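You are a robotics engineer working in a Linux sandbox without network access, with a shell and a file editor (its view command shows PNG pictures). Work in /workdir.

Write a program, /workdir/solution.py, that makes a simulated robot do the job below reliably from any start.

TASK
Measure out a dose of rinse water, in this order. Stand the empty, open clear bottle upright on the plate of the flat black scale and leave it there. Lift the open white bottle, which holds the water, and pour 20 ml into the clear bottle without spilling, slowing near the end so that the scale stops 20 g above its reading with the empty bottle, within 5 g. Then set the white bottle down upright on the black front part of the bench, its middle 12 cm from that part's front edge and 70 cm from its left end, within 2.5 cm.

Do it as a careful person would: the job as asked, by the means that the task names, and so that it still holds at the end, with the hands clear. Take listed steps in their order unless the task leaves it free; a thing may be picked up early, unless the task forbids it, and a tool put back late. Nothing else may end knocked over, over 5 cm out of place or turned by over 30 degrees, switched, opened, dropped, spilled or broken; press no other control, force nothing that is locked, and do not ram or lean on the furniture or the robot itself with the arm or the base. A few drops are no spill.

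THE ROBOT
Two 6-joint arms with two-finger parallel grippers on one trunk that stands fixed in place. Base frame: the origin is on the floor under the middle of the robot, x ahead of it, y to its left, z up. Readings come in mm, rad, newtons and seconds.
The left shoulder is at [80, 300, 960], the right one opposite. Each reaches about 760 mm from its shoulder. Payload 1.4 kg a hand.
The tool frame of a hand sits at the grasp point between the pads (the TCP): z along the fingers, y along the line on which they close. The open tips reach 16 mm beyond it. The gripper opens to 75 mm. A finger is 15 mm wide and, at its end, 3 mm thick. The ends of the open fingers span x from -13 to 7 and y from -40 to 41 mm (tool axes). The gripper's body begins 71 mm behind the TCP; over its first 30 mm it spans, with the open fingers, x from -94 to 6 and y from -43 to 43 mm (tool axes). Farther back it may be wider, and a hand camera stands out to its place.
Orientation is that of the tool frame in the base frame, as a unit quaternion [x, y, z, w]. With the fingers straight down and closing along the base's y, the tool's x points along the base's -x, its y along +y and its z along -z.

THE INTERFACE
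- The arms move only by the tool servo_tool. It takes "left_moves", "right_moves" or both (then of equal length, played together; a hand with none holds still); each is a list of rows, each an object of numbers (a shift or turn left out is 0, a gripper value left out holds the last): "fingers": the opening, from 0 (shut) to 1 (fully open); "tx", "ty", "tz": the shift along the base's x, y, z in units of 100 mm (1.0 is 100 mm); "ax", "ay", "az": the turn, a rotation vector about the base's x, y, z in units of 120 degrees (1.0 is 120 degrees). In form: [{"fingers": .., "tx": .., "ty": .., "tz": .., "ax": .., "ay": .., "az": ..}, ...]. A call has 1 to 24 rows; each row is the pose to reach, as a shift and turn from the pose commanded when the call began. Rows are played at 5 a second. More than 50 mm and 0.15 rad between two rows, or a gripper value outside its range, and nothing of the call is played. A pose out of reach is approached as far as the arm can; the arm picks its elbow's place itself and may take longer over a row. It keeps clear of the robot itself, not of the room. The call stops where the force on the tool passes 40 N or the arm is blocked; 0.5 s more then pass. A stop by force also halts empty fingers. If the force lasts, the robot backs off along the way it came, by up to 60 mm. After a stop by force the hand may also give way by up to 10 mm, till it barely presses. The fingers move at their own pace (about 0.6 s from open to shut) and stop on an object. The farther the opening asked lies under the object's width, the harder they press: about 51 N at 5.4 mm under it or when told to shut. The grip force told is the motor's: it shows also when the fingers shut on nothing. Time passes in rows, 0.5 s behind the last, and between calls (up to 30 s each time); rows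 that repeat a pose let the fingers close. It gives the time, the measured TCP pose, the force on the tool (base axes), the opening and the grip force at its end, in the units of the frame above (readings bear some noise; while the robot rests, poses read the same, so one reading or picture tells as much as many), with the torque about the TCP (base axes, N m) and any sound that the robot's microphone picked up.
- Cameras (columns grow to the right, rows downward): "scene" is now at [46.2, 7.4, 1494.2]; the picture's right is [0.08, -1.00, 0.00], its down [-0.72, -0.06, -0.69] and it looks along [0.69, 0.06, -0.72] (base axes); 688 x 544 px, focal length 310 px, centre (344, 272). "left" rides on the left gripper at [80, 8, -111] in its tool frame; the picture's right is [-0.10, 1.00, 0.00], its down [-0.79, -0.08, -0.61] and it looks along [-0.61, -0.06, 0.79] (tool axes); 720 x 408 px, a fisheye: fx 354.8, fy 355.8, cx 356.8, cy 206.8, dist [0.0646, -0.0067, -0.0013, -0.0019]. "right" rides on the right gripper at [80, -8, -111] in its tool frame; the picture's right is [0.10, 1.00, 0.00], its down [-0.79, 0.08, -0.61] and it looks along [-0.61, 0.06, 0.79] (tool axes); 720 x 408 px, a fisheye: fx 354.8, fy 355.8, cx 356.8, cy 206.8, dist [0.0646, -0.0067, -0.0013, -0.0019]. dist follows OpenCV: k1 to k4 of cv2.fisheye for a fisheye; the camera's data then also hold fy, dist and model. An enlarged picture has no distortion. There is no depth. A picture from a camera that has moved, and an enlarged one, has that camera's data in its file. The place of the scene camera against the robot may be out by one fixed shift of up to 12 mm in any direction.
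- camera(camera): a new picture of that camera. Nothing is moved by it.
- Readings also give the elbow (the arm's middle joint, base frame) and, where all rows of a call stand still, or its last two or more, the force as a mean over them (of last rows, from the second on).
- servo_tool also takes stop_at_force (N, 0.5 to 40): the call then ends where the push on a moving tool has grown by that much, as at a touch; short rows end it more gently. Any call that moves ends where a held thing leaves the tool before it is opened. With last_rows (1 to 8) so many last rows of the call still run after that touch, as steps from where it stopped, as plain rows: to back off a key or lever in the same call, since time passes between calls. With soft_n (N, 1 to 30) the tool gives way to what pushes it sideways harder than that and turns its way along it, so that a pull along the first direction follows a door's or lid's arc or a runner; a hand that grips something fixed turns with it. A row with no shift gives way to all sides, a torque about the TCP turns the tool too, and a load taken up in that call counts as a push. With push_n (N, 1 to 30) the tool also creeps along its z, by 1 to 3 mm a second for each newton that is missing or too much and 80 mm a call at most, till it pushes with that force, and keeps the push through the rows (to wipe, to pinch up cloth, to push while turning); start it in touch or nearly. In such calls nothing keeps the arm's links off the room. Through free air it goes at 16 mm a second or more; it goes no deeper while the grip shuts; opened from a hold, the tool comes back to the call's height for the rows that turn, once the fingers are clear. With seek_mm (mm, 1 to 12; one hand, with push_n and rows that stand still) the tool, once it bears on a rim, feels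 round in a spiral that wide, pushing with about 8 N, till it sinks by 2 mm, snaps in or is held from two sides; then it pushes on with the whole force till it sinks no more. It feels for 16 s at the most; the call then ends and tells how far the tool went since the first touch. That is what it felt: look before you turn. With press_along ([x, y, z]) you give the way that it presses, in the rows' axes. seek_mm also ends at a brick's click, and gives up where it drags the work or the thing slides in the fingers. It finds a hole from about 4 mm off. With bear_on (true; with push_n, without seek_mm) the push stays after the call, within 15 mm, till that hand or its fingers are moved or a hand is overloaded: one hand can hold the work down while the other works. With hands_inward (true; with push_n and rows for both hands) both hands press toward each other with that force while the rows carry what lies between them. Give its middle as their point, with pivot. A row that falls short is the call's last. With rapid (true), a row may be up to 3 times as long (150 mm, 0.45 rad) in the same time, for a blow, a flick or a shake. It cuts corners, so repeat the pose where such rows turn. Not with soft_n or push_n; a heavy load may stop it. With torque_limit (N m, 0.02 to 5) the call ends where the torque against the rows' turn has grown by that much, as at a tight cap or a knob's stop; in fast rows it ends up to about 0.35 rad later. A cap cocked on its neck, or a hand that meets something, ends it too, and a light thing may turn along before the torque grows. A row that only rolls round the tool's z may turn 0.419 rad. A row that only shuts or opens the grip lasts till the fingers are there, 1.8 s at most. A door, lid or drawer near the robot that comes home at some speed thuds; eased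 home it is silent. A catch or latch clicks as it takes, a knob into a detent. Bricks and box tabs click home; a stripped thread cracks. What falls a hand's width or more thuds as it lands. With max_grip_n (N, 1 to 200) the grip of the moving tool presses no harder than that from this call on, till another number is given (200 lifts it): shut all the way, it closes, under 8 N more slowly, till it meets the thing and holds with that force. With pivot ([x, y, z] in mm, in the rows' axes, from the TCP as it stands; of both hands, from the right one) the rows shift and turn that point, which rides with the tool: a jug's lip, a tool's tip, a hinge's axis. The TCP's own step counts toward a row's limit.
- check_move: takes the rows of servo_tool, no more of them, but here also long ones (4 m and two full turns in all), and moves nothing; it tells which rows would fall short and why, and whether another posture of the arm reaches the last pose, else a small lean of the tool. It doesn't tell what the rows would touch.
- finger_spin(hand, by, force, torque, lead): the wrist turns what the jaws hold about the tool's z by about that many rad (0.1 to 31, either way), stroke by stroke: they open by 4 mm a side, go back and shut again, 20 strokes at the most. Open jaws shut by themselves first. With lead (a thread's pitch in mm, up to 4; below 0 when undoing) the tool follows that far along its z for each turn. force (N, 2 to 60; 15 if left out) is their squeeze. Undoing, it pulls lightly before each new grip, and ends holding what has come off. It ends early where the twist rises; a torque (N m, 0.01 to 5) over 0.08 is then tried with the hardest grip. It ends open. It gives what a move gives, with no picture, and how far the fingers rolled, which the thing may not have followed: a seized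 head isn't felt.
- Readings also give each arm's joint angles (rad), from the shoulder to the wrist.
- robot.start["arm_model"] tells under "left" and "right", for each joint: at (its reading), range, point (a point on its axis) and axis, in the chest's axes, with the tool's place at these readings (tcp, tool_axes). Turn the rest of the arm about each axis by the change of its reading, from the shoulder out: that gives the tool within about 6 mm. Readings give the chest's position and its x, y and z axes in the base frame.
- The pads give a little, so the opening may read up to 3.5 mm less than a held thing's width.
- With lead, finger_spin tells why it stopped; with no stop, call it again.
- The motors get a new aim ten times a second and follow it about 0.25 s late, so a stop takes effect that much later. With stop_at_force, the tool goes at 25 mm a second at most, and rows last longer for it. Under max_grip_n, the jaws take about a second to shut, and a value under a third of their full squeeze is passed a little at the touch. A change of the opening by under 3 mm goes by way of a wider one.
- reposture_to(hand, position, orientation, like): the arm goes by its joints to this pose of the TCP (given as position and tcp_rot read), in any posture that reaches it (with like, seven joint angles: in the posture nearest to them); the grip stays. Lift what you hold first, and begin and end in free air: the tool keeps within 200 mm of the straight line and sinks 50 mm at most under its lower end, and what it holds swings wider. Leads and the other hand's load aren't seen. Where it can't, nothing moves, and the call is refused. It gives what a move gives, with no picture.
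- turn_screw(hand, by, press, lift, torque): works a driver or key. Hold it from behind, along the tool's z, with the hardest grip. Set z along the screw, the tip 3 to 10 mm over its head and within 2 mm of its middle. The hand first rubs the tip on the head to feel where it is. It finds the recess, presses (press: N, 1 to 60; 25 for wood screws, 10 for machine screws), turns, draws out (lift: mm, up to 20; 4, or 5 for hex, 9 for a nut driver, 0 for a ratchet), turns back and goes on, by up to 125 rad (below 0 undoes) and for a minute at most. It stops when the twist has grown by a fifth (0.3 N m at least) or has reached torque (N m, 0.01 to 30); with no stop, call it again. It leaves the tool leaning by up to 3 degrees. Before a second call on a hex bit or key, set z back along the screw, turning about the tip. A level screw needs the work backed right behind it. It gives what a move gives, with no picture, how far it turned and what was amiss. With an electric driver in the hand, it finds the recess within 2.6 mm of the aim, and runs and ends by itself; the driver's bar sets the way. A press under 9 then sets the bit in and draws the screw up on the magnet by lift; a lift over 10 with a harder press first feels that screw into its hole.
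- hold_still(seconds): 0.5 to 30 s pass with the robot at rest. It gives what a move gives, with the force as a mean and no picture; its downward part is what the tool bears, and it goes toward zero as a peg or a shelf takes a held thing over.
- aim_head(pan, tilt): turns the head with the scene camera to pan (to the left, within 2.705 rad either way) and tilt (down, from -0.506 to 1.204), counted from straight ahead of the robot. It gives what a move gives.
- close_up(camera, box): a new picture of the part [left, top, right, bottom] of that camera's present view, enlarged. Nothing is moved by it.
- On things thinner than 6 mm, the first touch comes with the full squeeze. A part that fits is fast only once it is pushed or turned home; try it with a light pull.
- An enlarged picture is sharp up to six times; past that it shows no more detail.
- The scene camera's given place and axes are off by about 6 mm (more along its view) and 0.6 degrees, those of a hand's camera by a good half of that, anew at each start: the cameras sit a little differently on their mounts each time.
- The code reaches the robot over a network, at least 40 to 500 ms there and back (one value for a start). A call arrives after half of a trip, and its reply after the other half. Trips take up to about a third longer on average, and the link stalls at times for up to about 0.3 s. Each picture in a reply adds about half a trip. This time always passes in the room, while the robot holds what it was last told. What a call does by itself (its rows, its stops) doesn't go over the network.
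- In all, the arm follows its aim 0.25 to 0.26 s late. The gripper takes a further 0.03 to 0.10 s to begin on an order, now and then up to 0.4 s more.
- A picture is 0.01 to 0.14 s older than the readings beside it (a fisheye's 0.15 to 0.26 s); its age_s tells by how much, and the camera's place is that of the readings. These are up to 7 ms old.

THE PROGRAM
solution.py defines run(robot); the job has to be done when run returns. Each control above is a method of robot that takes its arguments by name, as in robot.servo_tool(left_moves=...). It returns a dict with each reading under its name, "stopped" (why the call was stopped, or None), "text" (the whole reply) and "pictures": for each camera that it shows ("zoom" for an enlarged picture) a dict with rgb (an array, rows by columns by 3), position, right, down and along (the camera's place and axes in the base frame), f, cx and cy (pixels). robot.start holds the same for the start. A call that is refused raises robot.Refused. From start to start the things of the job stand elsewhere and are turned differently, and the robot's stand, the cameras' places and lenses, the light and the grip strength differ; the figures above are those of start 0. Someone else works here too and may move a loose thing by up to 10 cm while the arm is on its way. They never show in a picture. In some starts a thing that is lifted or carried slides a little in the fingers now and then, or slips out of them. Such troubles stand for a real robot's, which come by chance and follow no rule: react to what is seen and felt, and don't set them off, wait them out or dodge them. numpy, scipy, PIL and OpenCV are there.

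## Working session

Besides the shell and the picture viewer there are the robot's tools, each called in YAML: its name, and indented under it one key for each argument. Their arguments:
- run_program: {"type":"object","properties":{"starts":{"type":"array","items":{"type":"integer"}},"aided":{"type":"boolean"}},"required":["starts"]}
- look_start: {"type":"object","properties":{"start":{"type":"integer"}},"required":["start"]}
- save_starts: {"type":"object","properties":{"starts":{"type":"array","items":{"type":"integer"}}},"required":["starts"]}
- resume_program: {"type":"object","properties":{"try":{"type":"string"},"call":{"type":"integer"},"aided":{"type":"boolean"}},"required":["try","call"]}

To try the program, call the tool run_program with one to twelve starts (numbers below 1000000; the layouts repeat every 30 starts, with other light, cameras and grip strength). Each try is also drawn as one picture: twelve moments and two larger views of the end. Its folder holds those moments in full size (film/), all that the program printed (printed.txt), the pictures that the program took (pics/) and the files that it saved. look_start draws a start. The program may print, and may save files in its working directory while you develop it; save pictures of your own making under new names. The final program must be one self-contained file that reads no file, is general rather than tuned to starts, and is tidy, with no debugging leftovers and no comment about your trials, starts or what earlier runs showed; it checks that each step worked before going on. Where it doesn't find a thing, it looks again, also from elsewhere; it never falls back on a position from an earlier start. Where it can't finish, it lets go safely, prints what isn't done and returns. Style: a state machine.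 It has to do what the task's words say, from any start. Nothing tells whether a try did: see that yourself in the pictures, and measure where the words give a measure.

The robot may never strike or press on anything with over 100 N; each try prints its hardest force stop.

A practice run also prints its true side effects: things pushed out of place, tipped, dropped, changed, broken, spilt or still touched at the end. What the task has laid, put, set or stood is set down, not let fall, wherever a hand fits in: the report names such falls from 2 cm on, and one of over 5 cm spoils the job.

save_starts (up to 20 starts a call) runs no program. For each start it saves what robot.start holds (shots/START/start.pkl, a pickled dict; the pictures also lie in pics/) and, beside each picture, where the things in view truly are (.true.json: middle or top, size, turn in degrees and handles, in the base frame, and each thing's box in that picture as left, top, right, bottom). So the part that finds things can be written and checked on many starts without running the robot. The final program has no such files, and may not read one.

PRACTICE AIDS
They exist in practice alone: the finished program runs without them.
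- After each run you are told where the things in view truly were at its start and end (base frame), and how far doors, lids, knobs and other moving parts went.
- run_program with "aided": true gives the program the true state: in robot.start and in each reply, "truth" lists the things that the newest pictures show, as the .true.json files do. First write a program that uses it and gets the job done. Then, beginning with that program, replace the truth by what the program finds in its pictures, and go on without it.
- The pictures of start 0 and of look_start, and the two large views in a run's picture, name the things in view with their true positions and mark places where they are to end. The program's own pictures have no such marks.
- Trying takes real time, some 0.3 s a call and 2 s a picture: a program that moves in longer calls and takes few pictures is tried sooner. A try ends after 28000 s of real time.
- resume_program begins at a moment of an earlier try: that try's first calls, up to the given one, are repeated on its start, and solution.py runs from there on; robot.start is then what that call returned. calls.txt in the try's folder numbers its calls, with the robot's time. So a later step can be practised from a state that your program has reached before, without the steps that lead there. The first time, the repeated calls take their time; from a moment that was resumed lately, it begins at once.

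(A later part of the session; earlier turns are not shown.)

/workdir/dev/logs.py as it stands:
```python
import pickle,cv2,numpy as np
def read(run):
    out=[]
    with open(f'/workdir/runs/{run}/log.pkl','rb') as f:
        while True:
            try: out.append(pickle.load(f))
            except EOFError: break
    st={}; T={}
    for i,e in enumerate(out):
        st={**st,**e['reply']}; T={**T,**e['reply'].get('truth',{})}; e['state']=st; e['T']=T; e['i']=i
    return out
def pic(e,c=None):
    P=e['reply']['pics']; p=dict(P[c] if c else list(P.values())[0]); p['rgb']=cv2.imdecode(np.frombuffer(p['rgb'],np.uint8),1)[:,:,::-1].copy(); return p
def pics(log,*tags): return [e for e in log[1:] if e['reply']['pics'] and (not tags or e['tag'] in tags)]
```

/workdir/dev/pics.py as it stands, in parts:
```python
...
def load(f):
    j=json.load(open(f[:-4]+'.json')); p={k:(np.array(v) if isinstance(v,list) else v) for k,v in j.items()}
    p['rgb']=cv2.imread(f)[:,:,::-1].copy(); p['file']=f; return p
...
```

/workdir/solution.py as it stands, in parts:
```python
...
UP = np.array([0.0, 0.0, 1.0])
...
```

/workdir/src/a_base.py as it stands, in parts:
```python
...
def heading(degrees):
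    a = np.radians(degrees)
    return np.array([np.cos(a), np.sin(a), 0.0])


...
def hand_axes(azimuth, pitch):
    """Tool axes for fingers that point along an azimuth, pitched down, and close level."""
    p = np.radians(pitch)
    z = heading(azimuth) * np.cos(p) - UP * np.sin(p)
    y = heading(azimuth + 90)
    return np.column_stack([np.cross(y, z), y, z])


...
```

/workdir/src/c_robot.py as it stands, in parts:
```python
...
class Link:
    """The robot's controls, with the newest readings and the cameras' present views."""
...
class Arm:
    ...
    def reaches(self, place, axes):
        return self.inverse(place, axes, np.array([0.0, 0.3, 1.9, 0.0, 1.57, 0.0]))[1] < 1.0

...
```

```bash
cd /workdir; ls runs; ls runs/010_start1 | head; cut -c1-190 runs/010_start1/printed.txt | head -150; cat dev/g1.py dev/g3.py dev/g6.py
```

```text
003_start0
004_start0
005_start0
006_start0
007_start0
008_start0
009_start0
010_start1
010_start3
010_start8
calls.txt
film
film.png
log.pkl
pics
printed.txt
solution.py
   3.2     4 park [ 296.4  465.6 1001.4] err [-1.2 -0.7  1.4] rot [ 0.3 -0.  -0.4] bias [ 0.8  4.8 -0.4 -4.8  2.4  0. ] w 74.9 0.0
   6.5     8 park [ 297.5 -465.1 1001.9] err [-0.1  1.2  1.9] rot [-0.3  0.   0.3] bias [-6.   3.   3.1 -6.  -3.8  0. ] w 74.9 0.0
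display (array([427.,  55., 778.]), 0.0) 0
  13.1    19 far [322.5 240.8 921.8] err [-0.3  1.2 -3.2] rot [0.1 0.4 0.4] bias [ 3.3  0.9 -5.6 -2.1 -0.7  0. ] w 74.9 0.0
        truth left [469.0, 206.0, 850.0] tilt 0 [760.0, 941.0]
  16.3    23 s120 [352.5 233.2 869.8] err [ 0.5  0.3 -0.2] rot [ 0.2 -0.  -0. ] bias [ 3.3 -6.4  3.4  0.9 -0.7  2.7] w 74.9 0.0
        truth left [469.0, 206.0, 850.0] tilt 0 [760.0, 941.0]
  18.7    27 s55 [415.8 217.4 871.1] err [ 0.4 -0.9  1.1] rot [-0.3 -0.5 -0.2] bias [ 3.3 -4.5 -1.5  7.2 -0.7  2.7] w 74.9 0.1
        truth left [469.0, 206.0, 850.0] tilt 0 [760.0, 941.0]
  21.9    33 s0 [469.3 205.  869.4] err [ 0.3 -1.  -0.6] rot [-0.   0.1  0.1] bias [ 3.3  2.3 -6.   6.5  0.8 -0.4] w 74.9 0.0
        truth left [475.0, 205.0, 851.0] tilt 2 [760.0, 943.0]
        truth left [476.0, 207.0, 851.0] tilt 2 [759.0, 943.0]
   foot in hand [   6.1    2.5 -110.7] 64.5
  28.5    47 lift [469.4 205.4 916.4] err [-0.5  0.9  1.7] rot [-0.1 -0.   0.1] bias [ 2.3 -2.1 -2.  -0.4  0.8 -0.4] w 64.5 17.5
        truth left [475.0, 208.0, 897.0] tilt 2 [805.0, 989.0]
  32.2    55 over [493.   29.2 915.6] err [-0.4  0.2 -0.1] rot [-0.1 -0.5  0. ] bias [  1.6   1.8 -14.6  17.   -2.6   0.4] w 64.5 18.5
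        truth left [501.0, 38.0, 897.0] tilt 2 [805.0, 989.0]
  34.4    59 near [493.9  28.6 894. ] err [ 0.5 -0.4  1.3] rot [ 0.1  0.4 -0.1] bias [ 1.6  1.4 -2.4 -0.4 -2.6  0.4] w 64.5 18.1
  35.8    62 down [493.4  27.8 887.5] err [-0.  -1.2  1.8] rot [ 0.  -0.  -0.2] bias [ 1.6  3.2  3.3 -7.9 -2.2  0.4] w 64.5 18.1
        truth left [501.0, 36.0, 869.0] tilt 2 [777.0, 962.0]
   grams 79
        truth left [501.0, 34.0, 869.0] tilt 3 [777.0, 962.0]
  40.9    73 back [453.5  54.3 910.3] err [ 0.8 -1.9 -0.6] rot [-0.3 -0.1 -0.2] bias [ 0.6 -2.6  3.8  2.4 -0.1 -0.7] w 74.9 0.1
        truth left [498.0, 37.0, 868.0] tilt 0 [778.0, 959.0]
  42.5    76 watch [396.3 108.1 918.2] err [ 0.7 -0.6 -0.8] rot [-0.2 -0.2 -0. ] bias [ 0.6 -5.7  2.1 13.   0.6 -1. ] w 74.9 0.0
        truth left [498.0, 37.0, 868.0] tilt 0 [778.0, 959.0]
tare 38
  47.8    87 far [ 375.1 -208.7  885.7] err [-2.9 -1.6 -5.3] rot [-0.2  0.7 -0. ] bias [-3.1 -0.7 -7.5 -3.6 -3.8  0. ] w 74.9 0.0
        truth right [522.0, -165.0, 835.0] tilt 0 [760.0, 910.0]
  51.9    95 s120 [ 406.3 -198.1  835.2] err [-0.5  0.6 -0.8] rot [0.2 0.1 0.2] bias [ 1.  -5.   2.9 -4.8 -1.6  0. ] w 74.9 0.0
        truth right [522.0, -165.0, 835.0] tilt 0 [760.0, 910.0]
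  57.5   104 s55 [ 469.  -181.2  835.9] err [-0.2 -0.8 -0.1] rot [ 0.1 -0.   0. ] bias [ 1.   0.2 -0.2 -1.3  4.2  0. ] w 74.9 0.1
        truth right [522.0, -165.0, 835.0] tilt 0 [760.0, 910.0]
  59.7   108 s0 [ 517.2 -166.5  835.2] err [-1.  -0.4 -0.8] rot [-0.2 -0.3 -0.3] bias [ 1.  -1.8 -6.3 12.6 -0.2  0. ] w 74.9 0.1
        truth right [522.0, -165.0, 835.0] tilt 0 [760.0, 910.0]
        truth right [522.0, -166.0, 835.0] tilt 1 [760.0, 911.0]
   foot in hand [  4.   -0.2 -75.1] 66.8
  66.0   121 lift [ 517.2 -165.4  880.8] err [-0.8  0.4  0.7] rot [-0.1  0.5  0.2] bias [ 1.   4.2 -4.6 -2.3  2.3  0. ] w 66.3 28.9
        truth right [521.0, -165.0, 878.0] tilt 2 [802.0, 954.0]
  68.8   129 stage [565.5 -55.9 911. ] err [-0.  -0.6 -3.1] rot [-0.1 -0.1 -0.1] bias [ 1.1  0.9 -9.7  9.4 -0.2  0.9] w 66.3 28.0
  71.6   133 t30 [561.  -49.2 949.5] err [ 0.8 -0.3  0.4] rot [-0.2  0.4 -0. ] bias [ 2.5  1.  -0.   0.6  0.8  1. ] w 66.3 28.5
  74.7   139 t55 [547.9 -34.4 965. ] err [-0.9  0.1 -2. ] rot [-0.2  0.4 -0. ] bias [ 1.8 -0.6 -0.4 -2.   0.1 -0.3] w 66.3 27.6
        read tilt 54.92 true 56 lip u,v,z [-16.7  -1.3  32.8] corr [-2.6  1.6 -7.1] [498.0, 37.0, 868.0]
g 38
  78.0   149 t62 [543.9 -26.8 966.2] err [-0.  -0.3 -0.7] rot [0.1 0.1 0.2] bias [ 3.6 -0.7 -3.   0.7  4.8  0.1] w 66.3 28.2
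        read tilt 61.91 true 63 lip u,v,z [-4.4 -0.1 26.2] corr [-2.4  1.8 -6.1] [498.0, 37.0, 868.0]
g 38
  81.0   161 t67 [541.7 -25.4 963.6] err [-0.8 -0.3  0.1] rot [-0.3  0.3 -0. ] bias [ 3.1  0.7 -0.7 -6.4  3.8  0.4] w 66.3 28.0
        read tilt 67.07 true 68 lip u,v,z [-0.5 -0.6 17.9] corr [-2.   1.2 -5.2] [498.0, 37.0, 868.0]
g 38
  83.4   176 t68.5 [543.3 -23.8 964.9] err [0.9 1.1 2.4] rot [ 0.1 -0.1  0.3] bias [  3.6   0.9   8.1 -13.2   8.3   1.7] w 66.3 28.4
        read tilt 68.50 true 70 lip u,v,z [ 1.   0.8 16.3] corr [-2.8  1.8 -6.2] [498.0, 37.0, 868.0]
  83.4   GRAMS 0
  85.2   187 t70.0 [543.2 -26.9 961.5] err [-0.2 -1.1 -2.1] rot [-0.2  0.  -0.3] bias [  3.6   0.9   5.8 -11.1   5.2   1.2] w 66.3 27.7
        read tilt 70.15 true 72 lip u,v,z [-0.3 -1.   8.7] corr [-3.8  2.  -8.2] [498.0, 37.0, 868.0]
  85.2   GRAMS 0
  87.1   199 t71.5 [543.2 -27.2 961.4] err [-1.4 -0.9 -4.2] rot [-0.2  0.4  0.1] bias [  3.9   0.9  -3.8 -11.1   7.2   0.6] w 66.3 28.0
        read tilt 71.40 true 73 lip u,v,z [-0.7 -0.6  8.4] corr [-2.7  2.2 -6.8] [498.0, 37.0, 868.0]
  87.1   GRAMS 0
  89.4   212 t73.0 [544.6 -25.6 966.9] err [0.9 1.1 2.7] rot [ 0.3 -0.4  0.1] bias [ 3.9  0.9 -1.3 -8.3  9.9  1.1] w 66.3 28.4
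        read tilt 72.99 true 74 lip u,v,z [-0.3  0.3 12.1] corr [-2.9  1.4 -6.7] [498.0, 37.0, 868.0]
  89.4   GRAMS 0
  91.0   222 t73.5 [544.1 -26.6 965.6] err [ 0.1 -0.6  1.5] rot [-0.  -0.3 -0.2] bias [ 3.9  3.6 -1.3 -8.3  7.5  1.1] w 66.3 28.4
        read tilt 73.72 true 75 lip u,v,z [-0.1  0.8 10.8] corr [-2.5  2.5 -5.7] [498.0, 37.0, 868.0]
  91.0   GRAMS 0
  92.6   230 t74.0 [544.1 -26.4 964.1] err [0.5 0.8 1. ] rot [-0.1 -0.   0. ] bias [  3.9   3.6   4.9 -13.3   7.5   1.1] w 66.3 28.4
        read tilt 74.10 true 75 lip u,v,z [-0.1  0.7  8.8] corr [-2.4  2.2 -5.7] [498.0, 37.0, 868.0]
  92.6   GRAMS 0
  94.7   244 t74.5 [543.5 -28.  962.7] err [-0.2 -0.8 -1.1] rot [-0.   0.1 -0.3] bias [  3.9   3.6   3.8 -12.6   5.3  -1.5] w 66.3 28.0
        read tilt 74.50 true 76 lip u,v,z [-1.  -0.9  5.5] corr [-2.9  1.9 -7. ] [498.0, 37.0, 868.0]
  94.7   GRAMS 0
  96.3   259 t75.0 [543.8 -27.1 964.3] err [ 0.1  0.2 -0.1] rot [-0.2 -0.2 -0.1] bias [  3.9   3.6   3.8 -12.6   5.3  -0.2] w 66.3 27.9
        read tilt 75.25 true 77 lip u,v,z [-0.  -0.6  6.2] corr [-3.2  2.1 -7. ] [498.0, 37.0, 868.0]
  96.3   GRAMS 0
  97.8   271 t75.5 [543.9 -27.1 965.9] err [0.1 0.2 0.8] rot [-0.  -0.3 -0.2] bias [  3.9   3.6   3.8 -12.6   5.3  -0.4] w 66.3 28.3
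        read tilt 75.68 true 77 lip u,v,z [-0.7  0.3  7.2] corr [-2.3  2.  -7. ] [498.0, 37.0, 868.0]
  97.8   GRAMS 0
  99.9   290 t76.0 [543.7 -27.3 964.9] err [-0.1  0.1 -0.9] rot [-0.1  0.1  0. ] bias [  3.6   3.6   3.8 -12.1   5.3  -0.5] w 66.3 28.1
        read tilt 76.01 true 77 lip u,v,z [-0.  -0.7  6.2] corr [-3.   2.1 -6.6] [498.0, 37.0, 868.0]
  99.9   GRAMS 0
 101.4   319 t76.5 [544.  -27.4 966.3] err [ 0.2  0.  -0.1] rot [-0.1 -0.   0.2] bias [  4.5   3.6   3.8 -12.1   8.5   1.1] w 66.3 27.7
        read tilt 76.56 true 78 lip u,v,z [-0.6 -0.1  5.8] corr [-2.4  2.2 -7.6] [498.0, 37.0, 868.0]
 101.4   GRAMS 1
 103.0   347 t77.0 [544.3 -27.4 968.5] err [0.4 0.1 1.4] rot [-0.2 -0.5 -0.1] bias [  4.5   3.6   3.8 -12.1   4.8   3.7] w 66.3 27.9
        read tilt 77.47 true 79 lip u,v,z [-0.5  0.2  6.5] corr [-2.7  2.3 -7.9] [498.0, 37.0, 868.0]
 103.0   GRAMS 3
        read tilt 77.52 true 79 lip u,v,z [ 0.1 -0.7  6.5] corr [-2.9  1.5 -8. ] [498.0, 37.0, 868.0]
 105.4   GRAMS 7
        read tilt 77.52 true 79 lip u,v,z [ 0.1 -0.7  6.5] corr [-2.8  1.5 -8. ] [498.0, 37.0, 868.0]
 107.2   GRAMS 9
        read tilt 77.52 true 79 lip u,v,z [ 0.1 -0.7  7.5] corr [-2.7  1.4 -7.1] [498.0, 37.0, 868.0]
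 109.7   GRAMS 11
        read tilt 77.51 true 79 lip u,v,z [ 0.9 -0.1  7.5] corr [-2.7  2.3 -7.1] [498.0, 37.0, 868.0]
 112.0   GRAMS 12
        read tilt 77.51 true 79 lip u,v,z [ 0.9 -0.1  7.5] corr [-2.6  2.2 -7.2] [498.0, 37.0, 868.0]
 114.3   GRAMS 13
        read tilt 77.51 true 79 lip u,v,z [ 0.9 -0.1  7.5] corr [-2.5  2.2 -7.2] [498.0, 37.0, 868.0]
 116.2   GRAMS 14
        read tilt 77.51 true 79 lip u,v,z [ 0.9 -0.1  7.5] corr [-2.4  2.1 -7.3] [498.0, 37.0, 868.0]
 118.5   GRAMS 14
 120.0   584 t77.5 [543.3 -26.  968.3] err [-0.6  1.5  0.6] rot [ 0.2 -0.1  0.2] bias [ 2.4  3.6  3.1 -8.8  4.8  2.1] w 66.3 27.8
        read tilt 77.35 true 79 lip u,v,z [1.7 0.2 7.5] corr [-2.7  2.9 -6.9] [498.0, 37.0, 868.0]
 120.0   GRAMS 14
 121.5   594 t78.0 [543.6 -27.5 968.3] err [-0.3  0.  -0.1] rot [-0.1 -0.  -0. ] bias [ 1.2  3.6  2.7 -8.8  3.5  2.3] w 66.3 28.3
        read tilt 78.09 true 79 lip u,v,z [ 0.1 -0.6  7.5] corr [-2.9  2.2 -5.9] [498.0, 37.0, 868.0]
 121.5   GRAMS 15
        read tilt 78.04 true 79 lip u,v,z [ 0.1 -0.6  7.5] corr [-3.1  2.8 -6.5] [498.0, 37.0, 868.0]
 123.8   GRAMS 17
 126.2   655 cut [542.2 -25.1 961.7] err [-1.2  1.8 -1.8] rot [-0.1 -0.2  0.2] bias [-3.3  3.6 -3.3  1.2  1.2  4.5] w 66.3 27.9
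GRAMS 57 38
GRAMS 56
GRAMS 56
 134.1   694 t55 [546.3 -28.6 966.9] err [1.2 0.5 1.2] rot [ 0.3  0.3 -0.1] bias [-2.6  1.5  7.5 -8.9  2.6  1.3] w 66.3 28.2
 136.7   698 t30 [561.8 -51.7 953.7] err [-0.9 -0.3 -1.1] rot [ 0.2 -0.   0.2] bias [-2.   2.2  3.6 -4.4  5.2  0.7] w 66.3 28.2
 139.6   703 stage [566.6 -58.9 916.3] err [-1.4 -1.2 -3.5] rot [-0.4  0.2  0.1] bias [-1.6  1.2 -4.1 -2.9  5.8  7. ] w 66.3 28.0
GRAMS 55
 143.2   714 carry [ 463.4 -190.1  920.2] err [ 3.4 -0.1  4.2] rot [ 0.4 -0.6 -0.4] bias [-1.1  1.4  6.2 -2.1  3.2  4.4] w 66.3 27.9
 146.0   718 over [ 454.  -190.   861.7] err [-2.  -0.3 -0.4] rot [-0.1  0.4  0.2] bias [-1.1  1.5 -1.  -4.   3.1  2.7] w 66.3 28.2
        truth right [458.0, -191.0, 860.0] tilt 2 [784.0, 936.0]
 148.1   723 near [ 455.7 -191.1  838.3] err [-0.3 -1.4 -0.8] rot [-0.2  0.1 -0.3] bias [-0.6  0.8 -2.6 -3.7  0.7  2.7] w 66.3 27.8
 149.5   726 down [ 457.2 -188.7  835.6] err [1.2 1.  3.5] rot [ 0.2 -0.2  0.1] bias [ -0.6  14.4  -2.6 -16.3   0.7   2.7] w 66.3 28.1
        truth right [462.0, -190.0, 836.0] tilt 1 [760.0, 912.0]
        truth right [463.0, -191.0, 835.0] tilt 0 [760.0, 910.0]
 154.4   733 back [ 411.3 -201.6  862.1] err [2.1 0.8 1.2] rot [ 0.4 -0.7  0.2] bias [ 2.6 -1.1 -1.2 12.1  0.7  1.5] w 74.9 0.1
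        truth right [463.0, -191.0, 835.0] tilt 0 [760.0, 910.0]
 156.0   735 away [ 341.  -221.4  921.4] err [-2.8 -1.2 -0.7] rot [-0.4  0.1 -0.2] bias [ 0.8  7.8 -6.5  3.3 -3.3  1.5] w 74.9 0.0
 158.9   738 park [ 298.7 -465.6  995.7] err [ 1.1  0.7 -4.3] rot [0.6 0.3 0.2] bias [ -0.2   7.8 -12.4  10.    2.    1.5] w 74.9 0.0
 162.6   741 park [296.5 464.3 995.7] err [-1.1 -2.  -4.3] rot [-0.3  0.7 -0.6] bias [-1.4 -5.7 -6.7 10.3  0.6  0.6] w 74.9 0.1
GRAMS 55
        truth right [463.0, -191.0, 835.0] tilt 0 [760.0, 910.0]
goal [ 460. -190.  760.]
from V import *
for s in (1,8,3):
    L=read(f'010_start{s}')
    for e in pics(L,'survey','end'):
        p=Picture(pic(e)); t0=time.time(); g,q=find_bench(p); T=np.array(e['T']['repair bench']['top'])+[-330,-100,0]
        print(s,e['tag'],'goal err',g-T,round(q,2),round(time.time()-t0,1))
    for tag,b,mid in (('survey left',CLEAR,(580,200)),('survey right',WHITE,(580,-160))):
        e=pics(L,tag)[0]; p=Picture(pic(e)); f=np.array([*mid,760.]); t0=time.time()
        F,U,q=b.fit(p,f,UP,across_floor(p,f,100,130),4,1); print('   ',tag,F-tfoot(e,b),round(q,2),round(time.time()-t0,1))
from V import *
rng=np.random.default_rng(1); ims=[]
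for s in map(int,sys.argv[1:]):
    L=read(f'010_start{s}'); slip={}; skew={}
    for e in pics(L,'far','s120','s55','s0'):
        h=e['args']['camera']; b=CLEAR if h=='left' else WHITE; P,Q=toolpose(e,h); p=Picture(pic(e))
        if e['tag']=='far':
            sh,q=find_fingers(p,P,Q); slip[h]=-Q.T@sh; skew[h]=np.eye(3); print(s,h,'slip',slip[h],round(q,2))
        Rr=Q@skew[h]@Q.T; p.origin=P+Rr@(p.origin+Q@slip[h]-P); p.axes=p.axes@Rr.T; A=Q@skew[h]
        hide_gripper(p,P,A,75); T=tfoot(e,b); out=[]
        first=e['tag']=='far'
        for k in range(1):
            f=(T+[*rng.uniform(-22,22,2),0]) if first else last+rng.normal(0,2,3)
            t0=time.time(); fr=across_floor(p,f,*((18,22) if first else (8,8)))+[slide((7 if first else 4)*UP)]+leaning(p,4 if first else 1.5,P-80*A[:,2])
            F,U,q=b.fit(p,f,UP,fr,3,.5); dt=time.time()-t0
            c=turn(np.cross(U,UP)); F2=P+c@(F-P); out.append(f'{F2-T} {np.degrees(U[:2])} {q:.2f}')
        last=F2; skew[h]=skew[h]@A.T@c@A
        f=T+(100 if first else 60)*heading(rng.uniform(0,360)); q0=b.fit(p,f,UP,fr,3,.5)[2]
        print('  ',e['tag'],' | '.join(out),f'wrong {q0:.2f} {dt:.1f}s')
        im=draw(p,b.outline(F,U,p.origin),1); im[p.seen==0]//=3; im[p.seen==0,0]=90; ims.append(im[:,150:570])
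mont(ims[:16],4,out=f'/workdir/v/a{sys.argv[1]}.png')
from V import *
rng=np.random.default_rng(1); ims=[]
RING=Shape([(0,0)],[(11.15,12.35,0)],spacing=.7)
BODY=Shape(WHITE.profile[1:]-[0,150],[],spacing=2.)
class Both(Shape):
    def __init__(s,ring): s.ring=ring
    def outline(s,f,u,e): return np.concatenate([s.ring.outline(f,u,e),BODY.outline(f,u,e)])
V=[(RING,.15),(RING,.3),(Both(RING),.2),(Both(Shape([(0,0)],[(11.15,12.35,0)],spacing=1.2)),.3)]
for s in map(int,sys.argv[1:]):
    L=read(f'010_start{s}'); e=pics(L,'far')[0]; P,Q=toolpose(e,'left'); sh,q=find_fingers(Picture(pic(e)),P,Q); slip=-Q.T@sh; skew=np.eye(3)
    def get(e):
        P,Q=toolpose(e,'left'); p=Picture(pic(e)); Rr=Q@skew@Q.T; p.origin=P+Rr@(p.origin+Q@slip-P); p.axes=p.axes@Rr.T; hide_gripper(p,P,Q@skew,75); return p,P,Q@skew
    e=pics(L,'watch zoom')[0]; p,P,A=get(e); T=tfoot(e,CLEAR)
    F,U,q=CLEAR.fit(p,T,UP,across_floor(p,T,8,8)+[slide(7*UP)]+leaning(p,4,P-80*A[:,2]),3,.3); c=turn(np.cross(U,UP)); F=P+c@(F-P); skew=A.T@c@A; print(s,F-T,q)
    e=pics(L,'gripped')[1]; Pr,Qr=toolpose(e,'right'); up_t=Qr.T@UP
    for e in pics(L,'lip','lip cut')[2 if s==3 else 0:]:
        p,P,A=get(e); Pr,Qr=toolpose(e,'right'); u=Qr@up_t; t=e['T']['alcohol refill bottle']; hz=unit(u*[1,1,0]); tl=np.radians(t['tilt']); 
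        mo=np.array(t['centre'])+75*(hz*np.sin(tl)+UP*np.cos(tl)); rel=mo-(tfoot(e,CLEAR)+180*UP)
        M=F+CLEAR.height*UP; g=M+rel+rng.uniform(-12,12,3); side=unit(np.cross(u,UP)); out=[]
        for S,fine in V:
            m,u2,q=S.fit(p,g,u,[slide(9*a) for a in np.eye(3)]+[swing(p,a,3,g) for a in (side,np.cross(side,u))],1.5,fine)
            d=m-M-rel; out.append(f"{d@heading(128):5.1f} {d@heading(38):5.1f} q{q:.2f} t{np.degrees(np.arccos(u2[2])):.1f} a{bearing(u2)-bearing(u):4.1f}")
        print(t['tilt'],' | '.join(out)); ims.append(draw(p,S.outline(m,u2,p.origin),1,gamma=.7)[::-1,::-1])
mont(ims[::2][:4],4,h=450,out=f'/workdir/v/a{sys.argv[1]}.png')
```

View /workdir/start0/pics/000_scene.png

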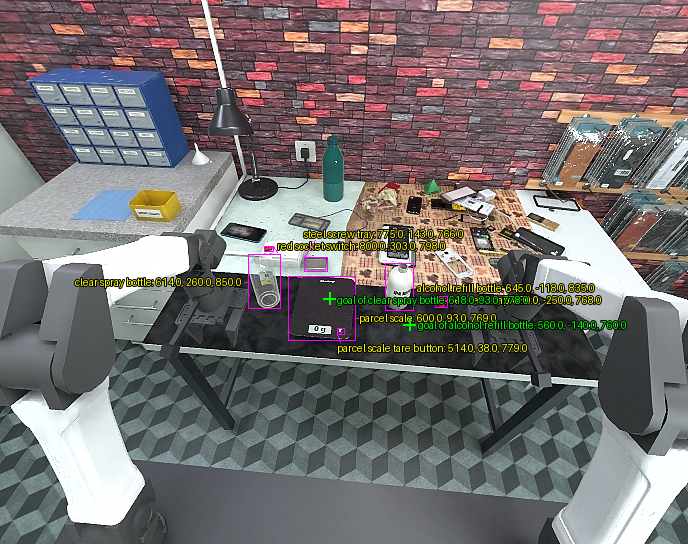

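```bash
cd /workdir; cat > dev/r1.py <<'EOF'
from V import *
exec(open('/workdir/src/c_robot.py').read())
class R: start=pickle.load(open('/workdir/shots/0/start.pkl','rb'))
L=Link(R); a=L.arms['left']; print(a.base,a.limits)
for pitch,z in((45,925),(35,870),(35,895),(28,891),(18,836),(18,861),(12,836),(24,836),(18,1000),(35,1000),(41,943)):
    ok=[r for r in range(100,800,10) if a.reaches((a.base+r*heading(0))*[1,1,0]+z*UP,hand_axes(0,pitch))]
    print(pitch,z,ok[0],ok[-1])
rows=[]
for n in range(30):
    T={t['name']:t for t in json.load(open(f'/workdir/shots/{n}/pics/000_scene.true.json'))['things']}
    d=np.array(T['parcel scale pan']['top'])-[98,0,0]
    c,w=np.array(T['clear spray bottle']['centre']),np.array(T['alcohol refill bottle']['centre'])
    g=np.array(T['repair bench']['top'])+[-330,-100,0]
    rows.append([*(c-d)[:2],*(w-d)[:2],np.hypot(c[0]-a.base[0],c[1]-300),np.hypot(w[0]-a.base[0],w[1]+300),np.hypot(g[0]-a.base[0],g[1]+300),*(g-d)[:2]])
rows=np.array(rows); print(rows.min(0)); print(rows.max(0))
Lg=read('010_start1')
for e in pics(Lg)[:40]: print(e['tag'],e['args'],pic(e)['rgb'].shape,round(pic(e)['f']))
EOF
cd dev; python r1.py | awk '!s[$1$2]++' | head -60
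```

```text
[ 59.9 299.9 919.1] [[-2.6  3. ]
 [-1.5  2.1]
 [ 0.   3.1]
 [-1.5  1.5]
 [-2.1  2.1]]
45 925 110 640
35 870 240 690
35 895 170 690
28 891 260 710
18 836 340 740
18 861 330 740
12 836 420 750
24 836 320 730
18 1000 190 720
35 1000 100 650
41 943 110 650
[  40.   143.    95.  -217.   419.8  470.1  404.6  -28.  -244. ]
[ 115.   259.   149.  -157.   584.4  668.9  525.1   54.  -210. ]
survey {'camera': 'scene'} (544, 688, 3) 327
display {'camera': 'scene', 'box': [292, 299, 349, 356]} (544, 688, 3) 3124
survey left {'camera': 'scene', 'box': [161, 185, 313, 361]} (544, 688, 3) 1012
survey right {'camera': 'scene', 'box': [331, 184, 471, 346]} (544, 688, 3) 1099
far {'camera': 'left'} (408, 720, 3) 355
s120 {'camera': 'left'} (408, 720, 3) 355
s55 {'camera': 'left'} (408, 720, 3) 355
s0 {'camera': 'left'} (408, 720, 3) 355
gripped {'camera': 'left'} (408, 720, 3) 355
lifted {'camera': 'left'} (408, 720, 3) 355
scene holding {'camera': 'scene'} (544, 688, 3) 327
over {'camera': 'left'} (408, 720, 3) 355
opened {'camera': 'left'} (408, 720, 3) 355
watch {'camera': 'left'} (408, 720, 3) 355
watch zoom {'camera': 'left', 'box': [292, 0, 432, 352]} (720, 720, 3) 665
scene clear {'camera': 'scene', 'box': [297, 228, 357, 331]} (544, 688, 3) 1729
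lip {'camera': 'left', 'box': [332, 221, 403, 360]} (720, 720, 3) 1731
```

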